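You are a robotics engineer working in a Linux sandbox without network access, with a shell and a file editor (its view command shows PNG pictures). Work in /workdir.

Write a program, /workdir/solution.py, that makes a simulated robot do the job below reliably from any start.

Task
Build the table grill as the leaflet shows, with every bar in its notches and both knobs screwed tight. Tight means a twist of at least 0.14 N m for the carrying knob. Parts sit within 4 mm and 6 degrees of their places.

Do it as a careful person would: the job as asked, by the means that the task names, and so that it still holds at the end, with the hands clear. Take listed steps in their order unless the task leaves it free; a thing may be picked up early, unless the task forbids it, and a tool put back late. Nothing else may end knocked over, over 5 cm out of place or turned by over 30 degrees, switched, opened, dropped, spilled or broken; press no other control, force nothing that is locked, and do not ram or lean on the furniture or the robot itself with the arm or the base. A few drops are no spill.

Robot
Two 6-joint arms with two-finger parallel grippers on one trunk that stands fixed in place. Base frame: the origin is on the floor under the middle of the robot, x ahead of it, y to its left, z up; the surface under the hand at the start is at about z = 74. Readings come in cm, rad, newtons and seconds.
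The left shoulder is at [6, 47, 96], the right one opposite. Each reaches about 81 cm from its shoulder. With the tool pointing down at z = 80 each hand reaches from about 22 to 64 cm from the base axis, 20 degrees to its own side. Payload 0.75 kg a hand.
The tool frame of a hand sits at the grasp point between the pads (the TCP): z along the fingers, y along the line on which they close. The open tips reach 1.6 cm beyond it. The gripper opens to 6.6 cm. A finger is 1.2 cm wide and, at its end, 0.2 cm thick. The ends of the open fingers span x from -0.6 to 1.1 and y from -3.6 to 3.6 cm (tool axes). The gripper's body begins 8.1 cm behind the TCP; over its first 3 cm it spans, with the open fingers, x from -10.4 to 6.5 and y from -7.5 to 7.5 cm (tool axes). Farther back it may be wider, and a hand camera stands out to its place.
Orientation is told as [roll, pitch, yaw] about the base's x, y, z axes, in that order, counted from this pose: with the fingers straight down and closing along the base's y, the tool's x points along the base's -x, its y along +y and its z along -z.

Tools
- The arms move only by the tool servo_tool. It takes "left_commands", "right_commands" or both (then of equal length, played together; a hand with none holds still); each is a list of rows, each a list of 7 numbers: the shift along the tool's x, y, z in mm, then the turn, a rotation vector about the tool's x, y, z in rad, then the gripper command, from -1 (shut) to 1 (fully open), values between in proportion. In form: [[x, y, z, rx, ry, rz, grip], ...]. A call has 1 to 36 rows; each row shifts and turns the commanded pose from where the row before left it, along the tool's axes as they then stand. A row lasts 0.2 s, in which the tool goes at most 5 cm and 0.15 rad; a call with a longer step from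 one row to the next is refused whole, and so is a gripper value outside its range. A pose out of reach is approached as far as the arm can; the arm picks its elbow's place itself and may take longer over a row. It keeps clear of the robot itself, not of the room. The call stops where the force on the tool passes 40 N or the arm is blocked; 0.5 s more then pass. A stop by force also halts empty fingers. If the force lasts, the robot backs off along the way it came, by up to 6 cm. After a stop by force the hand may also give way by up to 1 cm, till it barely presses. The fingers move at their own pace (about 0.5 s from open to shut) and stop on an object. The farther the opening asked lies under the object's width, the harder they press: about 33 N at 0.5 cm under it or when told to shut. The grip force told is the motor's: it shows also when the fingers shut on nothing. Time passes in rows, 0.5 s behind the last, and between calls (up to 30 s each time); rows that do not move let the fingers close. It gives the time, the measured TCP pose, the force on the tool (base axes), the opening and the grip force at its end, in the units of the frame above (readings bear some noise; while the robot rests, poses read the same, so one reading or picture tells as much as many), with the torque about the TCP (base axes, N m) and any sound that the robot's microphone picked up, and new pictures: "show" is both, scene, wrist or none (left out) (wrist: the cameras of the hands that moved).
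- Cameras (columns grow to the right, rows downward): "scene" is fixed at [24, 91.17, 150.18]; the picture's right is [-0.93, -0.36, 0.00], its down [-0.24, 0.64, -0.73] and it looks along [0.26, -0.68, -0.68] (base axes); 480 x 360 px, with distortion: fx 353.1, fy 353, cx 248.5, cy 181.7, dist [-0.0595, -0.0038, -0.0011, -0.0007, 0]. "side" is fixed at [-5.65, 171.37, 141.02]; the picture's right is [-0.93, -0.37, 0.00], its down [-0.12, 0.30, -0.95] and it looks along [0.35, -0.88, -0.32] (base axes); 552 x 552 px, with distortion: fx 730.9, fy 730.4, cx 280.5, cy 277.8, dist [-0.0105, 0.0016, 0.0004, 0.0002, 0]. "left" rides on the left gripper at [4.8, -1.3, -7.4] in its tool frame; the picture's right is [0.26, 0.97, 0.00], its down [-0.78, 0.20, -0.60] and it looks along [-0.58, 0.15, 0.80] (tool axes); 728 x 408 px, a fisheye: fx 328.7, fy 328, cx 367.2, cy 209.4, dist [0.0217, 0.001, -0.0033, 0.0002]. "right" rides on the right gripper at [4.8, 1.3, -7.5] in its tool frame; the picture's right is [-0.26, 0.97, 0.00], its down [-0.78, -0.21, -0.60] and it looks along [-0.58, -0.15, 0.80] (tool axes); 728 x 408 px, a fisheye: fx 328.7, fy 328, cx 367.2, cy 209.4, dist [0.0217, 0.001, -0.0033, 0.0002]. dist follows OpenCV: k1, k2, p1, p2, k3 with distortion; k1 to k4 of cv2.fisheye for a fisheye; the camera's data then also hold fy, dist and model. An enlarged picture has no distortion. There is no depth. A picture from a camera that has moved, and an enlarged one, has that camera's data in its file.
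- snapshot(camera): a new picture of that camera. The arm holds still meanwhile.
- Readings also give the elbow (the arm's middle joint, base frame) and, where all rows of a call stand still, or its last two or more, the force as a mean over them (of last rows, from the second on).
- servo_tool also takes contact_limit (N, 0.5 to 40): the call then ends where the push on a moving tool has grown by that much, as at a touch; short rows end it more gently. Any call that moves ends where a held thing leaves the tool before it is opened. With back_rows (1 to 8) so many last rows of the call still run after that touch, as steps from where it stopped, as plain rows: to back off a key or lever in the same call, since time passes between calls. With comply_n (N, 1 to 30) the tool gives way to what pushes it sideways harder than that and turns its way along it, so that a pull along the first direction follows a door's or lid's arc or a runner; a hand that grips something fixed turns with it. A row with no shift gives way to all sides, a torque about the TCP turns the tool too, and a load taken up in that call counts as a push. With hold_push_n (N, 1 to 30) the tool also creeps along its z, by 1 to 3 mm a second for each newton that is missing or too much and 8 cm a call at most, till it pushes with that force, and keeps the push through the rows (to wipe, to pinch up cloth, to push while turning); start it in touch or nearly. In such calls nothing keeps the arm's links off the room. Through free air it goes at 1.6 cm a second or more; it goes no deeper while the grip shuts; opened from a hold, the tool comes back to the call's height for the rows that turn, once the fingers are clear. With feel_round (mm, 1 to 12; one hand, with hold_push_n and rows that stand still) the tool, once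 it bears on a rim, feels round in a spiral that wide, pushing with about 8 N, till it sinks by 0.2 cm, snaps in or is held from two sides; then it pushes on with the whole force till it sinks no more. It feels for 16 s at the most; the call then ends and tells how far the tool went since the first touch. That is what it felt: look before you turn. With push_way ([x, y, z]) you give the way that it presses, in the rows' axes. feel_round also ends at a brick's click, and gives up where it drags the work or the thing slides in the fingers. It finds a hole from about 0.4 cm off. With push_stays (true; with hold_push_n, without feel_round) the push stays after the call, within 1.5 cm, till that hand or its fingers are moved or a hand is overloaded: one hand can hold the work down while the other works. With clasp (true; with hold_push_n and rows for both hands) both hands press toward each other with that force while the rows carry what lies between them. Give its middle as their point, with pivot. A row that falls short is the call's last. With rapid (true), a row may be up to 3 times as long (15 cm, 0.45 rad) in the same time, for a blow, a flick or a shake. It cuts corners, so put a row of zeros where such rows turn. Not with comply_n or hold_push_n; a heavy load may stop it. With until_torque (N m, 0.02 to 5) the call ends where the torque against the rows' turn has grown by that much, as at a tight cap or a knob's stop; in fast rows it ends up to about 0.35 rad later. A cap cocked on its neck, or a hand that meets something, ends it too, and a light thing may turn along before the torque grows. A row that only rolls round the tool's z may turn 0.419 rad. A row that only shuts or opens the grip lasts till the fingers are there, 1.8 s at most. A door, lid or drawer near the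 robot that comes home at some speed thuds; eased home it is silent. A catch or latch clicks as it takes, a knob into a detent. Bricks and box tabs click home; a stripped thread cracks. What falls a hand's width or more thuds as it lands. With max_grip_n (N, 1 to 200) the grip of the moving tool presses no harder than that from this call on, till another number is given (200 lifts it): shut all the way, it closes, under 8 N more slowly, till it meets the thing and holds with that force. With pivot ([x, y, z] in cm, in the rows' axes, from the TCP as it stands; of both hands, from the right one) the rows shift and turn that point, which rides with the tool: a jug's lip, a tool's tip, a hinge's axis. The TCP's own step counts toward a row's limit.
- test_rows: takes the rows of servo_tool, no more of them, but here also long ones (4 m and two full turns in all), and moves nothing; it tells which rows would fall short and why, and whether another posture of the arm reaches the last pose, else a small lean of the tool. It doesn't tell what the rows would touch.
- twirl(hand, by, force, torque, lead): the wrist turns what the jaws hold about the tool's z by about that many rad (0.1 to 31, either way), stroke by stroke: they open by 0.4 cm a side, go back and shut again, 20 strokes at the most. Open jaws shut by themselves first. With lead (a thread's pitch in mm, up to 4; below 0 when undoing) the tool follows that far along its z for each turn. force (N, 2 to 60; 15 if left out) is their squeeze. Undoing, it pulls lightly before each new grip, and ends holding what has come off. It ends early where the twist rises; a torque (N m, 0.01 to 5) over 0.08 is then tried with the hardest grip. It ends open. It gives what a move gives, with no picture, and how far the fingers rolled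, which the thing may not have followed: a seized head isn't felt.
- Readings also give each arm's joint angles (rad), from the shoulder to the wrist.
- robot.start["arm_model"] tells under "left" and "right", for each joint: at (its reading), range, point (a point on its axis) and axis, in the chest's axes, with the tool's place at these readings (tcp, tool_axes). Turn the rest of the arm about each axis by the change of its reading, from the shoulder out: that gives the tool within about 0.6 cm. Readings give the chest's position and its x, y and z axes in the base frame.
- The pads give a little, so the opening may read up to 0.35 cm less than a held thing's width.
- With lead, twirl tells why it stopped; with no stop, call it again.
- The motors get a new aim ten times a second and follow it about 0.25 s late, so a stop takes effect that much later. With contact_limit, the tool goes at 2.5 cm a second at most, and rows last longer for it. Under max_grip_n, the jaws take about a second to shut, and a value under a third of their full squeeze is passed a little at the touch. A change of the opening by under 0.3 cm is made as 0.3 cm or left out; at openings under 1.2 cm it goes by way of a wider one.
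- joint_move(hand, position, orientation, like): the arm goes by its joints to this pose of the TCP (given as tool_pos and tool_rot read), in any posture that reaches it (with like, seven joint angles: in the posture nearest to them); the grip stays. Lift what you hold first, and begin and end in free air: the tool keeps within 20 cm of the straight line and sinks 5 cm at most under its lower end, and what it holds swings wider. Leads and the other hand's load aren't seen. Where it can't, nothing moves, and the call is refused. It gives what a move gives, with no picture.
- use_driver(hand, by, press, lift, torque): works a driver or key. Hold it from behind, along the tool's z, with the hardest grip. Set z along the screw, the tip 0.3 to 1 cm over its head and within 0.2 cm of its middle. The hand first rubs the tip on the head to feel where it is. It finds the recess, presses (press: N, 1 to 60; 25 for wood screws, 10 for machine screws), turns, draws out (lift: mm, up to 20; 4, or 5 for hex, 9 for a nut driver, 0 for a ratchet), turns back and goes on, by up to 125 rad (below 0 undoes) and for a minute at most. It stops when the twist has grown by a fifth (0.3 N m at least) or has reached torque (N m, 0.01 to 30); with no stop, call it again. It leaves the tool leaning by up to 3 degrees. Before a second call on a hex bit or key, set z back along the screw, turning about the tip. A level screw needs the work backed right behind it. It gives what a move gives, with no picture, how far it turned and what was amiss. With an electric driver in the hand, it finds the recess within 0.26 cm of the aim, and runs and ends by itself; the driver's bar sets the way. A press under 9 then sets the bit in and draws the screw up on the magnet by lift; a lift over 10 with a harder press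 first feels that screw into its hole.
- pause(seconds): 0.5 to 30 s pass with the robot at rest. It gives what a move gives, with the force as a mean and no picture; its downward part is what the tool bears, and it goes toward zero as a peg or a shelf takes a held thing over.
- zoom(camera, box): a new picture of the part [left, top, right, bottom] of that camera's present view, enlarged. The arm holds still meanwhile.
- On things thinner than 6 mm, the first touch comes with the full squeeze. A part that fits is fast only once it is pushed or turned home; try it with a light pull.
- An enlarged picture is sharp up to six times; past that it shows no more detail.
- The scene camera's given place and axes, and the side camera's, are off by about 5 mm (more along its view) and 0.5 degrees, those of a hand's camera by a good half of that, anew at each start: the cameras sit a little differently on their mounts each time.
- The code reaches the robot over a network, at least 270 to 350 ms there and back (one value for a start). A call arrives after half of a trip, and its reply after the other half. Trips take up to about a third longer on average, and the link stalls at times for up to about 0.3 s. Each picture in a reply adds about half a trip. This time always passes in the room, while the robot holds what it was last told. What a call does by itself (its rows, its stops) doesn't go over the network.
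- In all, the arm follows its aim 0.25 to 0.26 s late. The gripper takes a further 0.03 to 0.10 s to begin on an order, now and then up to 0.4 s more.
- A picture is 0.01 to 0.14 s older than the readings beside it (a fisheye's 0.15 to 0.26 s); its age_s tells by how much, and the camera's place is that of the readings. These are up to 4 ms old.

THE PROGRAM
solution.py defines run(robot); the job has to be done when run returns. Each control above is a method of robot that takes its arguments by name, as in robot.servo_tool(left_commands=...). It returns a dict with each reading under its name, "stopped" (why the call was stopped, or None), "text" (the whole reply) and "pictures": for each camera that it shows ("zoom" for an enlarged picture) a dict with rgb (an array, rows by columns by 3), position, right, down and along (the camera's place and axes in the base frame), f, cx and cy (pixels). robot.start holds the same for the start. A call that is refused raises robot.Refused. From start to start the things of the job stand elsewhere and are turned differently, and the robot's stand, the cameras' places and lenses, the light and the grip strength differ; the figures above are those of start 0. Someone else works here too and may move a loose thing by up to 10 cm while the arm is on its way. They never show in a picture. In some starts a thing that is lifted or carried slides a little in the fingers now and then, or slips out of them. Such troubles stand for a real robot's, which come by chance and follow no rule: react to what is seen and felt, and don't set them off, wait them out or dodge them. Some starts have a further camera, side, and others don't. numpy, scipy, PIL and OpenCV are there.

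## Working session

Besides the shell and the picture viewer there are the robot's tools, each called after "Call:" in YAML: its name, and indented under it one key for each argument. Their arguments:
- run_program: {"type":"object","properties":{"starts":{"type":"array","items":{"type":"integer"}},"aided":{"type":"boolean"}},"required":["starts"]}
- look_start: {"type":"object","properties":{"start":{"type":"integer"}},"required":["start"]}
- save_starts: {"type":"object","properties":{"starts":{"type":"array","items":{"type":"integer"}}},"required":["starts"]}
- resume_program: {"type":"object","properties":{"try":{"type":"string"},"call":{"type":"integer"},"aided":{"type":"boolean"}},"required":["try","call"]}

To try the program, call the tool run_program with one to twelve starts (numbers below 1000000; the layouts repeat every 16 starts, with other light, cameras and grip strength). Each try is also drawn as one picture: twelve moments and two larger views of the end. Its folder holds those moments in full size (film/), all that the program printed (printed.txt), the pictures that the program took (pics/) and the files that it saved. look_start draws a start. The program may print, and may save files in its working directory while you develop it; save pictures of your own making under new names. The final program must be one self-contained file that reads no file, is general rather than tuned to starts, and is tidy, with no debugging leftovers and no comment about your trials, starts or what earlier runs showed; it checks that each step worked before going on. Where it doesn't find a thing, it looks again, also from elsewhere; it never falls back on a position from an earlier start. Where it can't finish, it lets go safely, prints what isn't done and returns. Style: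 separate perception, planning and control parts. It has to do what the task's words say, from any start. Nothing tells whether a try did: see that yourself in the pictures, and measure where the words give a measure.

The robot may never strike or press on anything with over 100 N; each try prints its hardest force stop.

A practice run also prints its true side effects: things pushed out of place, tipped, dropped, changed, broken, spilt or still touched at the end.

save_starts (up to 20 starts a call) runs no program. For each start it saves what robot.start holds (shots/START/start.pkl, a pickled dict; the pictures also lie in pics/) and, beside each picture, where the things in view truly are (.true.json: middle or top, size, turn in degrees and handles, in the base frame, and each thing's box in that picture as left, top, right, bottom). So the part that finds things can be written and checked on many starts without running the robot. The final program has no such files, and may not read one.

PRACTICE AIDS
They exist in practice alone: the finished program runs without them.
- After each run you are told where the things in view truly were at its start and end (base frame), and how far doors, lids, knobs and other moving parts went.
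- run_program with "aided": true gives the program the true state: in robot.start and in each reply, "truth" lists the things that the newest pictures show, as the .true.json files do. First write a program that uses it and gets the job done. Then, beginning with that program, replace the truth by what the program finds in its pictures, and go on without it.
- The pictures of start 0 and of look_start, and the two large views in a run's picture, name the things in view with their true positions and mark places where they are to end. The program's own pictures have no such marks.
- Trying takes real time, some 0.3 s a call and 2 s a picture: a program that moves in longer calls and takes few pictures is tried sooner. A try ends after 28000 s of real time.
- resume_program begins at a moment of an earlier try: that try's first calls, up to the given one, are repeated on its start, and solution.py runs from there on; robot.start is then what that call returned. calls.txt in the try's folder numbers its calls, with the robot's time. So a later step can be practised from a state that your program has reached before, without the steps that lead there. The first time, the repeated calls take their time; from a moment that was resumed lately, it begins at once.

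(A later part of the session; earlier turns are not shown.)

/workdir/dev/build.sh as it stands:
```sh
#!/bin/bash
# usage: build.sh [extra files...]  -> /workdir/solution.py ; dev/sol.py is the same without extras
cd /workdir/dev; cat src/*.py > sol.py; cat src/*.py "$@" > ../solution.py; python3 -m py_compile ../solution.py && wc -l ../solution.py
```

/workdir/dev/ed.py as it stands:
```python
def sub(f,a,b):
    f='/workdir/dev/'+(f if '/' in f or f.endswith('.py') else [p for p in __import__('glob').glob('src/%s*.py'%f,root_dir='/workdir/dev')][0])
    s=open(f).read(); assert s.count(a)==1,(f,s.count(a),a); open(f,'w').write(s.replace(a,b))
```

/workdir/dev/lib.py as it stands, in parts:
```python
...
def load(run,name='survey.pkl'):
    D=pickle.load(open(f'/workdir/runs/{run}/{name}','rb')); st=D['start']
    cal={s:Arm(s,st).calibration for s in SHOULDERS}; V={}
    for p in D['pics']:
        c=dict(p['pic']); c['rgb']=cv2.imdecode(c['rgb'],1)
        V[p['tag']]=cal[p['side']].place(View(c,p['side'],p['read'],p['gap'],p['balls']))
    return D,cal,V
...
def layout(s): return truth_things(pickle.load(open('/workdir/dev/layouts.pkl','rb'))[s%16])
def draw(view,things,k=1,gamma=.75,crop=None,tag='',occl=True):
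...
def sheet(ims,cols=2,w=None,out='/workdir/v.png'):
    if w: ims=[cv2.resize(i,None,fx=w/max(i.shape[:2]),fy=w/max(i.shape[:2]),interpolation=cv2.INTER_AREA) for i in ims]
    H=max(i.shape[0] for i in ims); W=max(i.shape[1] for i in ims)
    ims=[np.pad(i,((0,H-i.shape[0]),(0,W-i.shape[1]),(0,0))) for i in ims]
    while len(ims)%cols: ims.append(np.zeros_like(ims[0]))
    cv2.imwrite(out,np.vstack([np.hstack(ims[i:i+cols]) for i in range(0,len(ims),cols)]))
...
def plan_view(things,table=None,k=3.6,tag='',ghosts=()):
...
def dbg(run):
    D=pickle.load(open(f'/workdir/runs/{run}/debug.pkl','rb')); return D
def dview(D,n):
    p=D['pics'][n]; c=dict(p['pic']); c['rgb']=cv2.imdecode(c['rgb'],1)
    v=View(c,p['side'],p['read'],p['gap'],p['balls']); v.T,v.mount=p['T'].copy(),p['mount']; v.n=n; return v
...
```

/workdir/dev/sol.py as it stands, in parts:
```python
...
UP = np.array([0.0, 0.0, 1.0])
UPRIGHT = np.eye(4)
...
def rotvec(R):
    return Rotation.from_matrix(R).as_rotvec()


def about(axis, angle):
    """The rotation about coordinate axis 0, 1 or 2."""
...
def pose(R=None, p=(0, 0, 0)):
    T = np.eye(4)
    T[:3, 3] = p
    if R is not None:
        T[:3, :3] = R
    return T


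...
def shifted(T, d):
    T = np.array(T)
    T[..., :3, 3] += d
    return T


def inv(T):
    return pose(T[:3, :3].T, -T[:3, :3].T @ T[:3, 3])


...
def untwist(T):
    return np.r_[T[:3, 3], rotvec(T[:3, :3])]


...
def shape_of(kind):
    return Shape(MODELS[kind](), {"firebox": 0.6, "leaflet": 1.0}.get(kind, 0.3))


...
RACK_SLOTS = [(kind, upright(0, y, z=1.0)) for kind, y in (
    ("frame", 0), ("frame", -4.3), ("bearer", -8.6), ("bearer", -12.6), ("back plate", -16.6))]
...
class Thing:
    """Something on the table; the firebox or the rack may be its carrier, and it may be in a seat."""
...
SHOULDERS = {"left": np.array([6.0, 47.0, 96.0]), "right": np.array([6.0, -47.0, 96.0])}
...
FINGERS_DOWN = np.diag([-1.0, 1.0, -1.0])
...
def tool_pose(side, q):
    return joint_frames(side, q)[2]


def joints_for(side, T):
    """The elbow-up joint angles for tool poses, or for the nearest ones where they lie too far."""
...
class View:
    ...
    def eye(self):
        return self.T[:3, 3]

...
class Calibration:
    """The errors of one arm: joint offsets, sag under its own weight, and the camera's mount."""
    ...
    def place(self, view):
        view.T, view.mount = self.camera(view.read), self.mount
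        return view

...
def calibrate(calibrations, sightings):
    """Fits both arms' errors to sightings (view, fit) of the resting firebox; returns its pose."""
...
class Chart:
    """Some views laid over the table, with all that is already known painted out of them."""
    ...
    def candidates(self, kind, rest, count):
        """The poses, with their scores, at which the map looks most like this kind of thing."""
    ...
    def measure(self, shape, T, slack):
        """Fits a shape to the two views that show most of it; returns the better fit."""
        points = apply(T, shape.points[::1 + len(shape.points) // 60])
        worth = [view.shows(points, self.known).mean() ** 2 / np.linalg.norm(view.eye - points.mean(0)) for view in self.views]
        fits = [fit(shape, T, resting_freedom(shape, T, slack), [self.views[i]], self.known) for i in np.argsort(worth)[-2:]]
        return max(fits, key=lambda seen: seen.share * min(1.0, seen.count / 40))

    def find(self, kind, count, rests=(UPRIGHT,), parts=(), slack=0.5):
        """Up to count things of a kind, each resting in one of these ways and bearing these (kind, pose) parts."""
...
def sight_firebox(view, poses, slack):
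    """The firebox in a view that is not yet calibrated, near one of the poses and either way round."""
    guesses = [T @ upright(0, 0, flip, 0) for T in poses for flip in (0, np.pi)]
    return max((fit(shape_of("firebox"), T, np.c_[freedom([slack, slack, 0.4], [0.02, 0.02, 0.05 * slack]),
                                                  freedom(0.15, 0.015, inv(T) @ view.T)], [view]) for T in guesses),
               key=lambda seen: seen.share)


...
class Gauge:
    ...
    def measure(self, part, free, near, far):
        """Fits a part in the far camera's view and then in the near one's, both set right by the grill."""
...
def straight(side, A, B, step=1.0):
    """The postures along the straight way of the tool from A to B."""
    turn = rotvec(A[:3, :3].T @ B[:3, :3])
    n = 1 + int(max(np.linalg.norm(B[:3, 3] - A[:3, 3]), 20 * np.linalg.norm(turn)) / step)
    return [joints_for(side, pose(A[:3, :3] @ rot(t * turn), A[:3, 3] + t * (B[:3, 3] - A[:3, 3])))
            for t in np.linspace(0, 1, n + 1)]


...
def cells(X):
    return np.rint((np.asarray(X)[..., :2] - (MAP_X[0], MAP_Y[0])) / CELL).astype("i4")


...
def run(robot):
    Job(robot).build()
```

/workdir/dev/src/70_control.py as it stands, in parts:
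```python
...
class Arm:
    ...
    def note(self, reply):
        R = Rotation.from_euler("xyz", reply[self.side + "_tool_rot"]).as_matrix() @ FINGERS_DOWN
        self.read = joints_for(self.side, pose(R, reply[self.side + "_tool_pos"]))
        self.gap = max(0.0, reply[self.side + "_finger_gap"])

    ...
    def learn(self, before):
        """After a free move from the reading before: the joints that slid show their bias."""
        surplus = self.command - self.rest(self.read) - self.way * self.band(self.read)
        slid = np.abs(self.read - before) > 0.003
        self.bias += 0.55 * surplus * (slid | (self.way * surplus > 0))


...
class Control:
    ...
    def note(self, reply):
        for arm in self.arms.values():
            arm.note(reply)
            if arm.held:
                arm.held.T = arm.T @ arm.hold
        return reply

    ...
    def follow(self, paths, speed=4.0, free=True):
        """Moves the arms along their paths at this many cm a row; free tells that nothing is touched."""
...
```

```bash
cd /workdir/dev; export OMP_NUM_THREADS=1; python3 - <<'E'
from lib import *
O=pickle.load(open('../runs/017_start26/fric.pkl','rb')); f=lambda a:' '.join('%5.1f'%x for x in a)
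print(O[0]['reply']['text'][:900]); s='left'
def rd(r):
    R = Rotation.from_euler("xyz", r[s + "_tool_rot"]).as_matrix() @ FINGERS_DOWN
    return joints_for(s, pose(R, r[s + "_tool_pos"])), np.array(r[s+'_joint angles'])[[0,1,3,4,5,6]]
a0,b0=rd(O[0]['reply']); print(a0,b0)
for o in O:
    if o['tag'] in('still','j0','j2'):
        a,b=rd(o['reply']); print(o['tag'],'u',f(1000*(o['u'][s]-O[0]['u'][s])[:3]),'| ik',f(1000*(a-a0)),'| joints',f(1000*(b-b0)))
E
```

```text
clock: 3.6
left_tool_pos: [49.99, 17.97, 100.14]
left_tool_rot: [-0.002, 0.0, 0.002]
left_force: [-7.1, 4.0, -3.3]
left_mean force: [-6.12, 3.85, -2.54]
left_ft_torque: [-0.05, -0.1, 0.01]
left_finger_gap: 6.59
left_grip_force: 0.0
left_joint angles: [0.583, 0.651, 0.0, 0.791, 0.002, 1.698, 0.583]
left_elbow: [25.12, 34.4, 116.31]
right_tool_pos: [36.05, -18.01, 98.15]
right_tool_rot: [0.0, 0.002, -0.002]
right_force: [0.2, 0.5, 2.5]
right_mean force: [1.19, 0.29, 1.73]
right_ft_torque: [-0.11, 0.09, 0.02]
right_finger_gap: 6.59
right_grip_force: 0.0
right_joint angles: [0.766, 0.22, 0.0, 1.546, 0.002, 1.375, 0.768]
right_elbow: [14.9, -38.41, 124.0]
left joints allow a turn about the tool's z of: [3.491, -2.443]
right joints allow a turn about the tool's z of: [2.269, -3.84]
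chest position: [-0.01, -0.01, 95.99]
chest axes: [[1.0, 0.0, 0.0], [0.0, 1.0, 0.0], [0.0, 0.0, 1.0]]
[-0.58  0.65  0.79 -0.    1.7  -0.58] [0.58 0.65 0.79 0.   1.7  0.58]
still u   0.0   0.0   0.0 | ik   0.0   0.0   0.0   0.0   0.0   0.0 | joints   0.0   0.0   0.0   0.0   0.0   0.0
still u   0.0   0.0   0.0 | ik   0.0   0.0   0.0   0.0   0.0   0.0 | joints   0.0   0.0   0.0   0.0   0.0   0.0
still u   0.0   0.0   0.0 | ik   0.0   0.0   0.0   0.0   0.0   0.0 | joints   0.0   0.0   0.0   0.0   0.0   0.0
still u   0.0   0.0   0.0 | ik   0.0   0.0   0.0   0.0   0.0   0.0 | joints   0.0   0.0   0.0   0.0   0.0   0.0
j0 u   2.0   0.0   0.0 | ik   2.2   1.5  -1.3  -0.0  -0.2   2.2 | joints  -2.0   3.0  -4.0   0.0   2.0  -2.0
j0 u   4.0   0.0   0.0 | ik   4.4   2.1  -2.3  -1.7  -0.8   6.1 | joints  -4.0   3.0  -4.0   0.0   2.0  -4.0
j0 u   6.0   0.0   0.0 | ik   6.3   1.7  -2.0  -1.7  -0.8   8.1 | joints  -7.0   3.0  -4.0   0.0   2.0  -7.0
j0 u   8.0   0.0   0.0 | ik   8.5   1.4  -1.1  -0.6  -3.0   6.4 | joints  -9.0   3.0  -4.0   0.0   0.0  -5.0
j0 u  10.0   0.0   0.0 | ik  10.4  -0.2   1.4  -0.6  -3.9   7.4 | joints -11.0   3.0  -4.0   0.0   0.0  -5.0
j0 u  12.0   0.0   0.0 | ik  11.9   2.4  -2.8   0.2  -1.7   6.9 | joints -12.0   3.0  -4.0   0.0   0.0  -5.0
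j0 u  14.0   0.0   0.0 | ik  14.8   1.3  -0.6   0.3  -2.9   5.9 | joints -16.0   3.0  -4.0   0.0   0.0  -5.0
j0 u  16.0   0.0   0.0 | ik  17.0   2.1  -2.7   0.2  -1.6   8.0 | joints -18.0   3.0  -4.0   0.0   0.0  -9.0
j0 u  18.0   0.0   0.0 | ik  19.1   2.7  -3.8   0.2  -1.1   7.2 | joints -19.0   3.0  -4.0   0.0   0.0  -7.0
j0 u  20.0   0.0   0.0 | ik  21.6   3.1  -6.2  -0.3  -1.9   7.5 | joints -23.0   3.0  -7.0   0.0   0.0  -7.0
j0 u  22.0   0.0   0.0 | ik  21.8   3.3  -6.5  -0.3  -1.8   7.8 | joints -23.0   3.0  -9.0   0.0   0.0  -7.0
j0 u  24.0   0.0   0.0 | ik  26.0   8.3 -14.7  -0.0   6.4   9.0 | joints -26.0  10.0 -18.0   0.0   9.0  -7.0
j0 u  26.0   0.0   0.0 | ik  27.0   8.5 -15.1  -0.0   6.6   8.0 | joints -28.0  10.0 -18.0   0.0   9.0  -7.0
j0 u  28.0   0.0   0.0 | ik  29.4   8.5 -14.3  -0.0   5.9   7.4 | joints -30.0  10.0 -18.0   0.0   9.0  -7.0
j0 u  26.0   0.0   0.0 | ik  29.4   8.5 -14.3  -0.0   5.9   7.4 | joints -30.0  10.0 -18.0   0.0   9.0  -7.0
j0 u  24.0   0.0   0.0 | ik  29.4   8.5 -14.3  -0.0   5.9   7.4 | joints -30.0  10.0 -18.0   0.0   9.0  -7.0
j0 u  22.0   0.0   0.0 | ik  28.2   8.0 -13.5  -0.0   5.5   6.2 | joints -28.0  10.0 -18.0   0.0   9.0  -5.0
j0 u  20.0   0.0   0.0 | ik  26.8   7.5 -13.3  -0.0   5.8   4.8 | joints -28.0  10.0 -18.0   0.0   9.0  -4.0
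j0 u  18.0   0.0   0.0 | ik  23.9   6.4  -9.6   0.3   1.0   5.0 | joints -24.0  10.0 -16.0   0.0   5.0  -4.0
j0 u  16.0   0.0   0.0 | ik  21.8   8.3  -6.4  -1.1  -0.3   4.6 | joints -21.0  10.0  -9.0   0.0   2.0  -4.0
j0 u  14.0   0.0   0.0 | ik  20.7   8.3  -5.6  -1.1  -1.0   4.5 | joints -21.0  10.0  -9.0   0.0   2.0  -4.0
j0 u  12.0   0.0   0.0 | ik  17.7  10.0  -8.7  -1.1   0.4   5.5 | joints -18.0  10.0  -9.0   0.0   2.0  -4.0
j0 u  10.0   0.0   0.0 | ik  16.0   7.6  -4.4  -1.1  -1.5   3.9 | joints -16.0  10.0  -9.0   0.0   2.0  -2.0
j0 u   8.0   0.0   0.0 | ik  13.7   7.3  -3.9  -1.1  -1.7   4.6 | joints -14.0  10.0  -7.0   0.0   2.0  -4.0
j0 u   6.0   0.0   0.0 | ik  11.6   8.5  -4.7  -0.5   0.6   4.5 | joints -12.0  10.0  -7.0   0.0   2.0  -4.0
j0 u   4.0   0.0   0.0 | ik   9.8   8.7  -5.4   0.0   0.3   4.8 | joints -11.0  10.0  -7.0   0.0   2.0  -4.0
j0 u   2.0   0.0   0.0 | ik   8.1   7.9  -3.6   0.0  -0.7   5.1 | joints  -9.0  10.0  -7.0   0.0   2.0  -4.0
j0 u   0.0   0.0   0.0 | ik   4.5   9.3  -5.8   0.0   0.1   1.6 | joints  -5.0  10.0  -7.0   0.0   2.0   0.0
j2 u   0.0   0.0   2.0 | ik   3.6  52.0 -15.8  -5.6  10.4   3.4 | joints  -4.0  52.0 -18.0   5.0  12.0  -4.0
j2 u   0.0   0.0   4.0 | ik   3.6  52.1 -16.2  -5.6  10.8   3.3 | joints  -4.0  52.0 -18.0   5.0  12.0  -4.0
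j2 u   0.0   0.0   6.0 | ik   3.7  49.6 -11.4  -6.1   5.7   3.4 | joints  -4.0  51.0 -14.0   5.0   9.0  -4.0
j2 u   0.0   0.0   8.0 | ik   3.3  45.4  -3.7  -5.0   0.5   3.1 | joints  -4.0  47.0  -7.0   5.0   5.0  -4.0
j2 u   0.0   0.0  10.0 | ik   3.3  42.9   4.0  -4.4  -1.9   3.3 | joints  -4.0  44.0   1.0   5.0   0.0  -4.0
j2 u   0.0   0.0  12.0 | ik   3.3  42.9   4.0  -4.4  -1.9   3.3 | joints  -4.0  44.0   3.0   5.0   0.0  -4.0
j2 u   0.0   0.0  14.0 | ik   3.5  40.5   7.7  -5.5   2.0   3.4 | joints  -4.0  44.0   1.0   5.0   5.0  -4.0
j2 u   0.0   0.0  16.0 | ik   3.5  40.5   7.7  -5.5   2.0   3.4 | joints  -4.0  44.0   3.0   5.0   5.0  -4.0
j2 u   0.0   0.0  18.0 | ik   4.0  40.7   8.8  -5.5   0.8   4.0 | joints  -4.0  44.0   3.0   5.0   5.0  -4.0
j2 u   0.0   0.0  20.0 | ik   3.5  39.9  19.3  -5.2  -4.0   3.6 | joints  -4.0  42.0  15.0   5.0  -2.0  -4.0
j2 u   0.0   0.0  22.0 | ik   3.6  39.5  21.1  -5.2  -5.3   3.8 | joints  -4.0  40.0  19.0   5.0  -3.0  -4.0
j2 u   0.0   0.0  24.0 | ik   3.7  40.2  18.0  -6.3   2.3   3.8 | joints  -4.0  40.0  17.0   7.0   4.0  -4.0
j2 u   0.0   0.0  26.0 | ik   3.7  40.1  18.5  -6.3   1.9   3.8 | joints  -4.0  40.0  17.0   7.0   4.0  -4.0
j2 u   0.0   0.0  28.0 | ik   3.7  40.2  18.0  -6.3   2.3   3.8 | joints  -4.0  40.0  17.0   7.0   4.0  -4.0
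j2 u   0.0   0.0  26.0 | ik   3.7  40.2  18.0  -6.3   2.3   3.8 | joints  -4.0  40.0  17.0   7.0   4.0  -4.0
j2 u   0.0   0.0  24.0 | ik   4.0  39.7  17.9  -6.2   2.9   4.1 | joints  -5.0  40.0  15.0   7.0   5.0  -4.0
j2 u   0.0   0.0  22.0 | ik   4.1  38.9  18.9  -6.2   2.6   4.2 | joints  -5.0  40.0  15.0   7.0   5.0  -4.0
j2 u   0.0   0.0  20.0 | ik   4.5  39.4   7.8  -4.0   6.3   4.7 | joints  -5.0  40.0   5.0   3.0   9.0  -4.0
j2 u   0.0   0.0  18.0 | ik   4.0  40.9   6.8  -4.9   5.3   4.1 | joints  -5.0  40.0   7.0   5.0   5.0  -4.0
j2 u   0.0   0.0  16.0 | ik   4.2  40.6   7.4  -4.9   5.1   4.2 | joints  -5.0  40.0   7.0   5.0   7.0  -4.0
j2 u   0.0   0.0  14.0 | ik   3.9  39.6   5.6  -3.8   6.1   5.0 | joints  -5.0  40.0   3.0   5.0   9.0  -4.0
j2 u   0.0   0.0  12.0 | ik   3.9  39.7   5.2  -5.5   5.4   3.8 | joints  -5.0  40.0   3.0   7.0   9.0  -4.0
j2 u   0.0   0.0  10.0 | ik   4.4  39.0  -0.5  -5.5   4.5   4.1 | joints  -5.0  40.0  -4.0   5.0   9.0  -4.0
j2 u   0.0   0.0   8.0 | ik   3.9  40.8  -3.7  -2.8   5.4   3.9 | joints  -5.0  40.0  -4.0   3.0   5.0  -4.0
j2 u   0.0   0.0   6.0 | ik   3.8  39.5  -1.4  -4.5   3.3   3.7 | joints  -4.0  40.0  -4.0   3.0   7.0  -4.0
j2 u   0.0   0.0   4.0 | ik   3.8  39.5  -1.4  -4.5   3.3   3.7 | joints  -4.0  40.0  -4.0   3.0   7.0  -4.0
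j2 u   0.0   0.0   2.0 | ik   3.7  39.8  -2.0  -4.5   3.5   3.5 | joints  -4.0  40.0  -4.0   3.0   7.0  -4.0
j2 u   0.0   0.0   0.0 | ik   3.8  39.1 -11.0  -3.7   6.5   3.6 | joints  -4.0  40.0 -14.0   3.0   9.0  -4.0
```

```bash
cd /workdir/dev; export OMP_NUM_THREADS=1; python3 - <<'E'
from lib import *
O=pickle.load(open('../runs/016_start26/fric.pkl','rb')); f=lambda a:' '.join('%5.1f'%x for x in a)
def cart(s,a,b):
    A,B=tool_pose(s,a),tool_pose(s,b); W=about(2,a[0]); return np.r_[10*(B-A)[:3,3]@W,1000*rotvec(B[:3,:3]@A[:3,:3].T)@W]
for mode in ('step10','step25','ramp25','ramp50','gauss','gauss2'):
    sds=[np.array([cart(s,o['u'],o['read']) for o in O if (o['mode'],o['k'],o['side'])==(mode,k,s)][1:]).std(0,ddof=1) for k in range(3) for s in SHOULDERS]
    print(mode,'radial, tangential, up (mm) | mrad',f(np.sqrt(np.mean(np.square(sds),0))))
O=pickle.load(open('../runs/017_start26/fric.pkl','rb'))
def rd(r,s):
    R = Rotation.from_euler("xyz", r[s + "_tool_rot"]).as_matrix() @ FINGERS_DOWN
    return joints_for(s, pose(R, r[s + "_tool_pos"]))
for o in O:
    if o['tag'] in('j0','j5'): print(o['tag'],*[f(cart(s,o['u'][s],rd(o['reply'],s)))+' |' for s in SHOULDERS], o['reply']['left_force'])
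E
```

```text
step10 radial, tangential, up (mm) | mrad   0.8   0.7   0.8   1.9   2.9   2.1
step25 radial, tangential, up (mm) | mrad   0.9   0.6   0.8   1.8   2.8   1.9
ramp25 radial, tangential, up (mm) | mrad   0.8   0.6   0.9   1.8   3.9   2.1
ramp50 radial, tangential, up (mm) | mrad   0.6   0.6   0.7   2.0   3.0   2.1
gauss radial, tangential, up (mm) | mrad   0.7   0.7   2.3   1.5   5.0   1.6
gauss2 radial, tangential, up (mm) | mrad   0.7   0.8   1.8   1.7   3.7   1.8
j0  -0.9  -1.3   4.0  -2.4  -5.6  -0.3 |   0.7  -1.4   6.3   1.6  -9.4  -4.3 | [-5.6, 3.6, -2.2]
j0  -0.6  -1.5   4.0  -4.1  -6.7  -4.3 |   0.9  -1.2   6.1   1.6  -9.4  -6.3 | [-4.2, 1.7, -0.8]
j0  -0.7  -1.6   4.1  -4.1  -6.7  -6.3 |   1.1  -0.9   6.1   1.6 -12.2  -2.3 | [-3.4, 2.0, -0.3]
j0  -0.4  -1.2   4.0  -3.0  -8.3  -4.3 |   1.1  -1.5   6.1   1.6 -12.2  -4.3 | [0.7, -1.2, 0.5]
j0  -0.7  -1.3   4.1  -3.0  -8.3  -5.3 |   1.4  -0.4   6.0   0.9 -11.5  -3.2 | [-0.6, 1.2, 0.7]
j0  -0.3  -1.4   4.0  -2.2  -7.8  -5.3 |   1.3  -0.4   6.0   2.3 -10.1  -3.3 | [-1.2, 0.1, 0.7]
j0  -0.5  -0.9   3.9  -2.2  -7.8  -3.3 |   1.0  -0.6   5.9   1.6  -9.4  -5.3 | [-1.4, 1.2, 0.0]
j0  -0.4  -0.8   4.1  -2.2  -7.8  -5.3 |   1.1  -0.6   5.5   1.6  -9.4  -4.3 | [-0.5, 1.0, 1.1]
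j0  -0.3  -0.8   4.1  -2.2  -7.8  -4.3 |   1.1  -1.4   5.5   1.6  -9.4  -6.3 | [-1.6, 1.6, 0.3]
j0   0.3  -0.6   4.6  -2.7 -10.6  -4.3 |   1.2  -0.9   5.9   1.6  -9.4  -4.3 | [-2.4, 1.4, -0.8]
j0   0.3  -1.6   4.6  -2.8 -10.5  -6.3 |   1.1  -1.1   5.6   1.6  -9.4  -5.3 | [-2.6, 1.4, -0.1]
j0   0.2  -0.3   4.4  -2.4  -5.6  -5.3 |   1.1  -2.0   5.6   1.6  -9.4  -7.3 | [-5.7, 3.4, -3.3]
j0   0.2  -0.9   4.4  -2.4  -5.6  -5.3 |   0.8  -1.9   5.2   1.6  -9.4  -5.3 | [-5.3, 2.5, -2.1]
j0   0.2  -0.6   4.2  -2.4  -5.6  -4.3 |   0.8  -1.7   5.0   3.0  -8.0  -6.3 | [-3.7, 2.8, -0.2]
j0   0.2   0.4   4.2  -2.4  -5.6  -2.3 |   0.8  -0.7   5.0   3.0  -8.0  -4.3 | [-3.4, 1.7, 0.0]
j0   0.2   1.5   4.2  -2.4  -5.6  -0.3 |   0.8   0.1   5.0   3.0  -7.9  -2.3 | [-1.6, 1.9, -0.5]
j0   0.2   1.9   4.2  -2.4  -5.6   1.7 |   0.8   0.8   5.0   2.3  -8.7   3.7 | [-2.3, 1.8, 0.6]
j0   0.0   2.2   4.4  -2.4  -5.6   3.7 |   0.5   0.9   5.0  -2.0  -8.7  -1.2 | [-2.0, 1.3, 0.1]
j0   0.4   1.8   3.9  -2.1  -7.8   2.7 |   0.5   1.5   5.0  -1.9  -8.7   0.8 | [1.9, -0.4, 1.3]
j0   0.2   1.4   1.9  -3.5  -3.9   2.7 |   0.5   2.3   5.0  -1.9  -8.7   2.8 | [2.9, -1.6, 1.1]
j0   0.2   1.9   1.7  -3.5  -3.9   3.7 |   0.8   1.2   4.9  -2.7  -8.0   1.8 | [-0.6, 0.6, 0.2]
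j0   0.5   1.4   1.7  -3.5  -3.9   1.7 |   0.8   2.0   4.9  -2.7  -8.0   3.8 | [-0.1, 0.2, 0.3]
j0   0.1   1.6   1.7  -3.5  -3.9   3.7 |   0.8   2.0   4.9  -2.7  -8.0   1.8 | [-0.6, 0.4, 0.1]
j0   0.0   1.4   1.7  -3.5  -3.9   2.7 |   0.8   1.9   4.9  -2.7  -8.0   3.8 | [0.6, -0.4, 1.3]
j0  -0.3   1.4   1.3  -2.9  -1.1   2.7 |   0.5   1.9   4.8  -2.7  -8.0   2.8 | [-2.9, 3.3, -2.6]
j0  -0.1   1.7   1.4  -2.4  -2.0   2.7 |   0.5   2.0   4.8  -2.7  -8.0   2.8 | [1.4, -1.6, 1.8]
j0  -0.2   1.8   1.3  -2.4  -2.0   2.7 |   0.4   1.7   4.7  -2.7  -8.0   2.8 | [-3.5, 2.9, -1.7]
j0   0.1   1.0   1.2  -2.4  -2.0   4.7 |   0.5   1.6   4.9  -2.7  -8.0   2.8 | [-3.6, 1.7, -0.9]
j5   1.4  -0.5 -13.1  -8.8  26.1   3.6 |  -2.1   0.2  -8.1  -0.3  25.9   0.1 | [7.1, -4.1, 1.6]
j5   1.4  -0.5 -13.1  -8.8  26.1   5.6 |  -2.1   0.2  -8.1  -0.2  25.9   2.1 | [5.7, -3.7, 2.0]
j5   1.0   0.2 -13.1  -5.4  28.3   3.5 |  -2.1   0.2  -8.1  -0.2  25.9   4.1 | [0.1, -0.6, -2.0]
j5   1.0   0.3 -13.1  -5.3  28.3   3.5 |  -2.1   0.2  -8.1  -1.5  24.5   1.1 | [0.2, 0.5, -1.4]
j5   1.1   0.2 -13.1  -5.3  28.3   5.5 |  -2.1   0.2  -8.1  -1.4  24.5   3.1 | [-0.8, 0.0, -1.5]
j5   1.0   0.2 -13.1  -5.2  28.3   7.5 |  -2.1   0.2  -8.1  -1.4  24.5   5.1 | [-1.7, 0.5, -1.2]
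j5   1.7  -0.2 -12.9  -5.5  23.4   3.6 |  -2.1   0.2  -8.1  -1.3  24.5   7.1 | [4.7, -4.0, 0.6]
j5   1.7  -0.3 -12.9  -5.4  23.4   5.6 |  -2.1   0.2  -8.1  -1.2  24.5   2.1 | [5.7, -4.6, 1.9]
j5   1.6  -0.3 -12.9  -5.4  23.4   7.6 |  -2.1   0.2  -8.1  -1.2  24.5   4.1 | [5.4, -4.2, 1.8]
j5   1.6  -0.4 -13.0  -6.1  22.9   2.6 |  -2.1   0.2  -8.1  -1.1  24.5   6.1 | [6.4, -4.0, 1.2]
j5   1.6  -0.4 -13.1  -6.1  22.9   4.6 |  -2.1   0.2  -8.1  -0.3  25.2   1.1 | [6.8, -4.1, 0.8]
j5   1.6  -0.4 -13.1  -6.1  22.9   6.6 |  -2.1   0.2  -8.1  -0.2  25.2   3.1 | [6.0, -4.2, 1.3]
j5   1.6  -0.4 -13.1  -5.7  24.3   2.6 |  -2.1   0.2  -8.1  -0.2  25.2   5.1 | [1.1, -0.7, -0.9]
j5   1.5  -0.5 -13.1  -5.6  24.3   4.6 |  -1.7   0.2  -8.1  -1.5  25.3   0.1 | [0.6, -0.8, -1.3]
j5   1.5  -0.5 -13.1  -5.7  24.3   2.6 |  -1.4   0.3  -8.1  -0.1  22.4  -2.0 | [0.3, -0.5, -2.2]
j5   1.5  -0.5 -13.1  -5.7  24.3   0.6 |  -1.4   0.3  -8.1  -0.2  22.4  -4.0 | [1.0, -0.8, -1.8]
j5   1.5  -0.5 -13.0  -5.7  24.3  -1.4 |  -1.0   0.3  -8.0  -0.3  19.6   1.0 | [1.4, 0.0, -1.3]
j5   0.7  -0.4 -13.2  -6.0  26.5  -3.4 |  -1.0   0.3  -8.0  -0.3  19.6  -1.0 | [-1.1, 0.2, -2.7]
j5   0.7  -0.4 -13.2  -6.0  26.5  -5.4 |  -1.0   0.3  -8.0  -0.4  19.6  -3.0 | [-1.8, -0.7, -2.3]
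j5   1.0  -0.6 -13.2  -7.5  26.8  -3.4 |  -1.0   0.3  -8.0  -0.4  19.6  -5.0 | [4.0, -2.5, 0.6]
j5   1.9  -0.5 -13.2  -8.1  24.0  -5.4 |  -1.0   0.3  -8.0  -0.5  19.6  -7.0 | [4.5, -1.6, 0.2]
j5   1.8  -0.2 -13.2  -8.2  24.0  -6.4 |  -1.0   0.3  -8.0  -0.5  19.6  -9.0 | [5.0, -3.7, 0.6]
j5   0.9  -0.1 -13.0  -7.6  26.7  -4.4 |  -1.1   0.1  -7.5  -0.6  19.6  -6.0 | [-2.0, 1.2, -1.7]
j5   0.9  -0.1 -12.9  -8.0  25.3  -4.4 |  -1.0   0.2  -7.4  -2.1  21.0  -8.0 | [-0.8, -0.1, -2.6]
j5   0.9  -0.1 -12.9  -8.0  25.3  -6.4 |  -0.3   0.2  -7.4  -1.4  17.5  -3.0 | [-1.1, 1.0, -2.0]
j5   0.9  -0.1 -12.9  -8.1  25.3  -8.4 |  -0.3   0.2  -7.4  -1.5  17.5  -5.0 | [-0.3, 1.1, -2.1]
j5   1.2   0.4 -11.4  -3.2  25.0  -5.5 |  -0.3   0.2  -7.4  -1.5  17.5  -7.0 | [-1.8, 1.3, -2.2]
j5   1.2   0.4 -11.3  -3.3  24.9  -0.5 |  -0.1  -0.2  -7.4  -1.6  17.4  -3.0 | [1.1, 0.7, -1.2]
```

```bash
cd /workdir/dev; export OMP_NUM_THREADS=1; cp -r src /tmp/src_015; python3 - <<'E'
from ed import sub
# ---- control
sub('70','''    SAG_PER_TORQUE = np.array([0.0, -0.0012, -0.0006, 0.0, 0.0, 0.0])
''','''    SAG_PER_TORQUE = np.array([0.0, -0.0012, -0.0006, 0.0, 0.0, 0.0])
    RUN_UP = np.array([0.004, 0.012, 0.012, 0.006, 0.008, 0.006])
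''')
sub('70','0.0002, 0.0008)','0.0002, 0.0015)')
sub('70','''    def learn(self, before):''','''    def learn(self, before, gain):''')
sub('70','''self.bias += 0.55 * surplus''','''self.bias += gain * surplus''')
sub('70','''    def follow(self, paths, speed=4.0, free=True):
        """Moves the arms along their paths at this many cm a row; free tells that nothing is touched."""''','''    def follow(self, paths, speed=4.0, gain=0.5):
        """Moves the arms along their paths at this many cm a row, and learns from it with this gain."""''')
sub('70','''        if free:
            for side in paths:
                self.arms[side].learn(before[side])

    def slide(self, arm, T, speed=1.5, free=True):
        """Moves the tool straight to a pose."""
        self.follow({arm.side: straight(arm.side, arm.T, T)}, speed, free)

    def settle(self, arm, T, tolerance=0.06, tries=4):
        """Corrects the tool's pose until it is within the tolerance; returns what is left."""
        for attempt in range(tries + 1):
            off = untwist(inv(T) @ arm.T)
            left = math.hypot(np.linalg.norm(off[:3]), 8 * np.linalg.norm(off[3:]))
            if left < tolerance or attempt == tries:
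                return left
            self.slide(arm, T, 1.0)
''','''        for side in paths:
            self.arms[side].learn(before[side], gain)

    def slide(self, arm, T, speed=1.0, gain=0.5):
        """Moves the tool straight to a pose."""
        self.follow({arm.side: straight(arm.side, arm.T, T)}, speed, gain)

    def descend(self, arm, T, depth=0.0, gain=0.0):
        """Comes down on a pose, and on by the depth, after a run-up that sets every joint sliding one way."""
        q = joints_for(arm.side, T)
        step = q - joints_for(arm.side, shifted(T, UP))
        start = q - np.copysign(np.maximum(np.abs(step), arm.RUN_UP), step + 0.001)
        self.follow({arm.side: [arm.q, start]}, 1.5, 0.0)
        self.follow({arm.side: [start] + straight(arm.side, T, shifted(T, -depth * UP))}, 0.6, gain)

    def rehearse(self, arm, T, tolerance=0.12):
        """Comes down on a pose in free air until the arm has learnt to meet it."""
        for gain in (0.7, 0.5, 0.4, 0.4):
            self.descend(arm, T, 0.0, gain)
            if np.linalg.norm((arm.T - T)[:3, 3] * [1, 1, 0.4]) < tolerance / (1.1 - gain) / 2:
                return
''')
sub('70','''    def set_fingers(''','''    def twirl(self, arm, **options):
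        """Lets the robot turn what the fingers hold; its command keeps its lead over the joints."""
        ahead = (arm.command - arm.read) * [1, 1, 1, 1, 1, 0]
        arm.held = None
        reply = self.note(self.robot.twirl(hand=arm.side, **options))
        arm.command, arm.opening = arm.read + ahead, arm.gap
        return reply

    def set_fingers(''')
E
grep -n "tolerance / (1.1" src/70_control.py; python3 - <<'E'
import sys; sys.path.insert(0,'/workdir/dev')
from lib import *
for s in (18,23,26,3):
    print(s, open(f'/workdir/runs/014_start{s}/printed.txt').read()[:300].replace('\n',' | '), os.listdir(f'/workdir/runs/014_start{s}'))
E
```

```text
163:            if np.linalg.norm((arm.T - T)[:3, 3] * [1, 1, 0.4]) < tolerance / (1.1 - gain) / 2:
18   98s #46 FAILED PicklingError("Can't pickle <class '<run_path>.Arm'>: import of module '<run_path>' failed") |   98s #46 Traceback (most recent call last): |   File "solution.py", line 2059, in run |     try: J.build(); say('built', loud=True) |          ~~~~~~~^^ |   File "solution.py", line 1961, in build |  ['log.txt', 'film', 'calls.txt', 'solution.py', 'printed.txt', 'pics', 'film.png', 'debug.pkl', 'state46.pkl']
23   95s #46 FAILED PicklingError("Can't pickle <class '<run_path>.Arm'>: import of module '<run_path>' failed") |   95s #46 Traceback (most recent call last): |   File "solution.py", line 2059, in run |     try: J.build(); say('built', loud=True) |          ~~~~~~~^^ |   File "solution.py", line 1961, in build |  ['log.txt', 'film', 'calls.txt', 'solution.py', 'printed.txt', 'pics', 'film.png', 'debug.pkl', 'state46.pkl']
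26   95s #46 FAILED PicklingError("Can't pickle <class '<run_path>.Arm'>: import of module '<run_path>' failed") |   95s #46 Traceback (most recent call last): |   File "solution.py", line 2059, in run |     try: J.build(); say('built', loud=True) |          ~~~~~~~^^ |   File "solution.py", line 1961, in build |  ['log.txt', 'film', 'calls.txt', 'solution.py', 'printed.txt', 'pics', 'film.png', 'debug.pkl', 'state46.pkl']
3   99s #46 FAILED PicklingError("Can't pickle <class '<run_path>.Arm'>: import of module '<run_path>' failed") |   99s #46 Traceback (most recent call last): |   File "solution.py", line 2059, in run |     try: J.build(); say('built', loud=True) |          ~~~~~~~^^ |   File "solution.py", line 1961, in build |  ['log.txt', 'film', 'calls.txt', 'solution.py', 'printed.txt', 'pics', 'film.png', 'debug.pkl', 'state46.pkl']
```

```bash
cd /workdir/dev; export OMP_NUM_THREADS=1; python3 - <<'E'
from ed import sub
sub('70','''    def rehearse(self, arm, T, tolerance=0.12):
        """Comes down on a pose in free air until the arm has learnt to meet it."""
        for gain in (0.7, 0.5, 0.4, 0.4):
            self.descend(arm, T, 0.0, gain)
            if np.linalg.norm((arm.T - T)[:3, 3] * [1, 1, 0.4]) < tolerance / (1.1 - gain) / 2:
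                return
''','''    def rehearse(self, arm, T, tolerance=0.16):
        """Comes down on a pose in free air until the arm has learnt to meet it."""
        for gain in (0.7, 0.5, 0.5, 0.5):
            self.descend(arm, T, 0.0, gain)
            if np.linalg.norm((arm.T - T)[:3, 3] * [1, 1, 0.5]) < tolerance:
                return
''')
E
./build.sh; grep survey ../runs/014_*/log.txt; cat >> lib.py <<'E'
def survey_of(run):
    """the survey's views, calibrated again"""
    D=dbg(run); n=[i for i,p in enumerate(D['pics']) if not p['things']]; V=[dview(D,i) for i in n]
    st=sorted(glob.glob(f'/workdir/runs/{run}/state*.pkl'),key=lambda f:int(f.split('state')[1][:-4]))
    try:
        S=pickle.load(open(st[0],'rb')); cal={s:a.calibration for s,a in S['arms'].items()}; T=S['things'][0].T
    except Exception:
        cal={s:Calibration(s,np.eye(4)) for s in SHOULDERS}
        for s in cal: cal[s].measured_mount=[v for v in V if v.side==s][-1].mount
        fb=[t for t in layout(int(run.split('start')[1])) if t.kind=='firebox'][0]
        T=calibrate(cal,[(v,sight_firebox(v,[fb.T],.8)) for s in cal for v in [v for v in V if v.side==s][-5:]])
    return [cal[v.side].place(v) for v in V],T
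E
python3 - <<'E'
from lib import *
V,T=survey_of('014_start23'); c=Chart(V,[Thing('firebox',T)]); c.find('leaflet',1,slack=1.); c.find('rack',1,parts=RACK_SLOTS,slack=1.)
for k,n in (('brick',3),('cup',1),('bar',6)): c.find(k,n)
for sc,T in c.candidates('knob',UPRIGHT,5):
    s=c.measure(shape_of('knob'),T,.5); print('%.2f'%sc,T[:2,3],'%.2f'%s.share,s.count,c.table[tuple(cells(T[:3,3]))])
c.find('knob',2); c.find('gutter',1)
sheet([plan_view(c.known,c.table,5)]+[draw(V[i],c.known) for i in (11,12,13)],2,700)
E
```

```text
1987 ../solution.py
../runs/014_start18/log.txt:  98s #46 survey
../runs/014_start23/log.txt:  95s #46 survey knob:1
../runs/014_start26/log.txt:  95s #46 survey
../runs/014_start3/log.txt:  99s #46 survey
0.96 [22.05  9.5 ] 0.95 74 3.15
0.77 [21.   -3.45] 0.81 86 2.0999999999999996
0.69 [84.7  67.25] 0.23 112 2.8
0.66 [ 85.4 -56.3] 0.27 102 2.4499999999999997
0.66 [ 85.4 -40.9] 0.30 103 2.8
```

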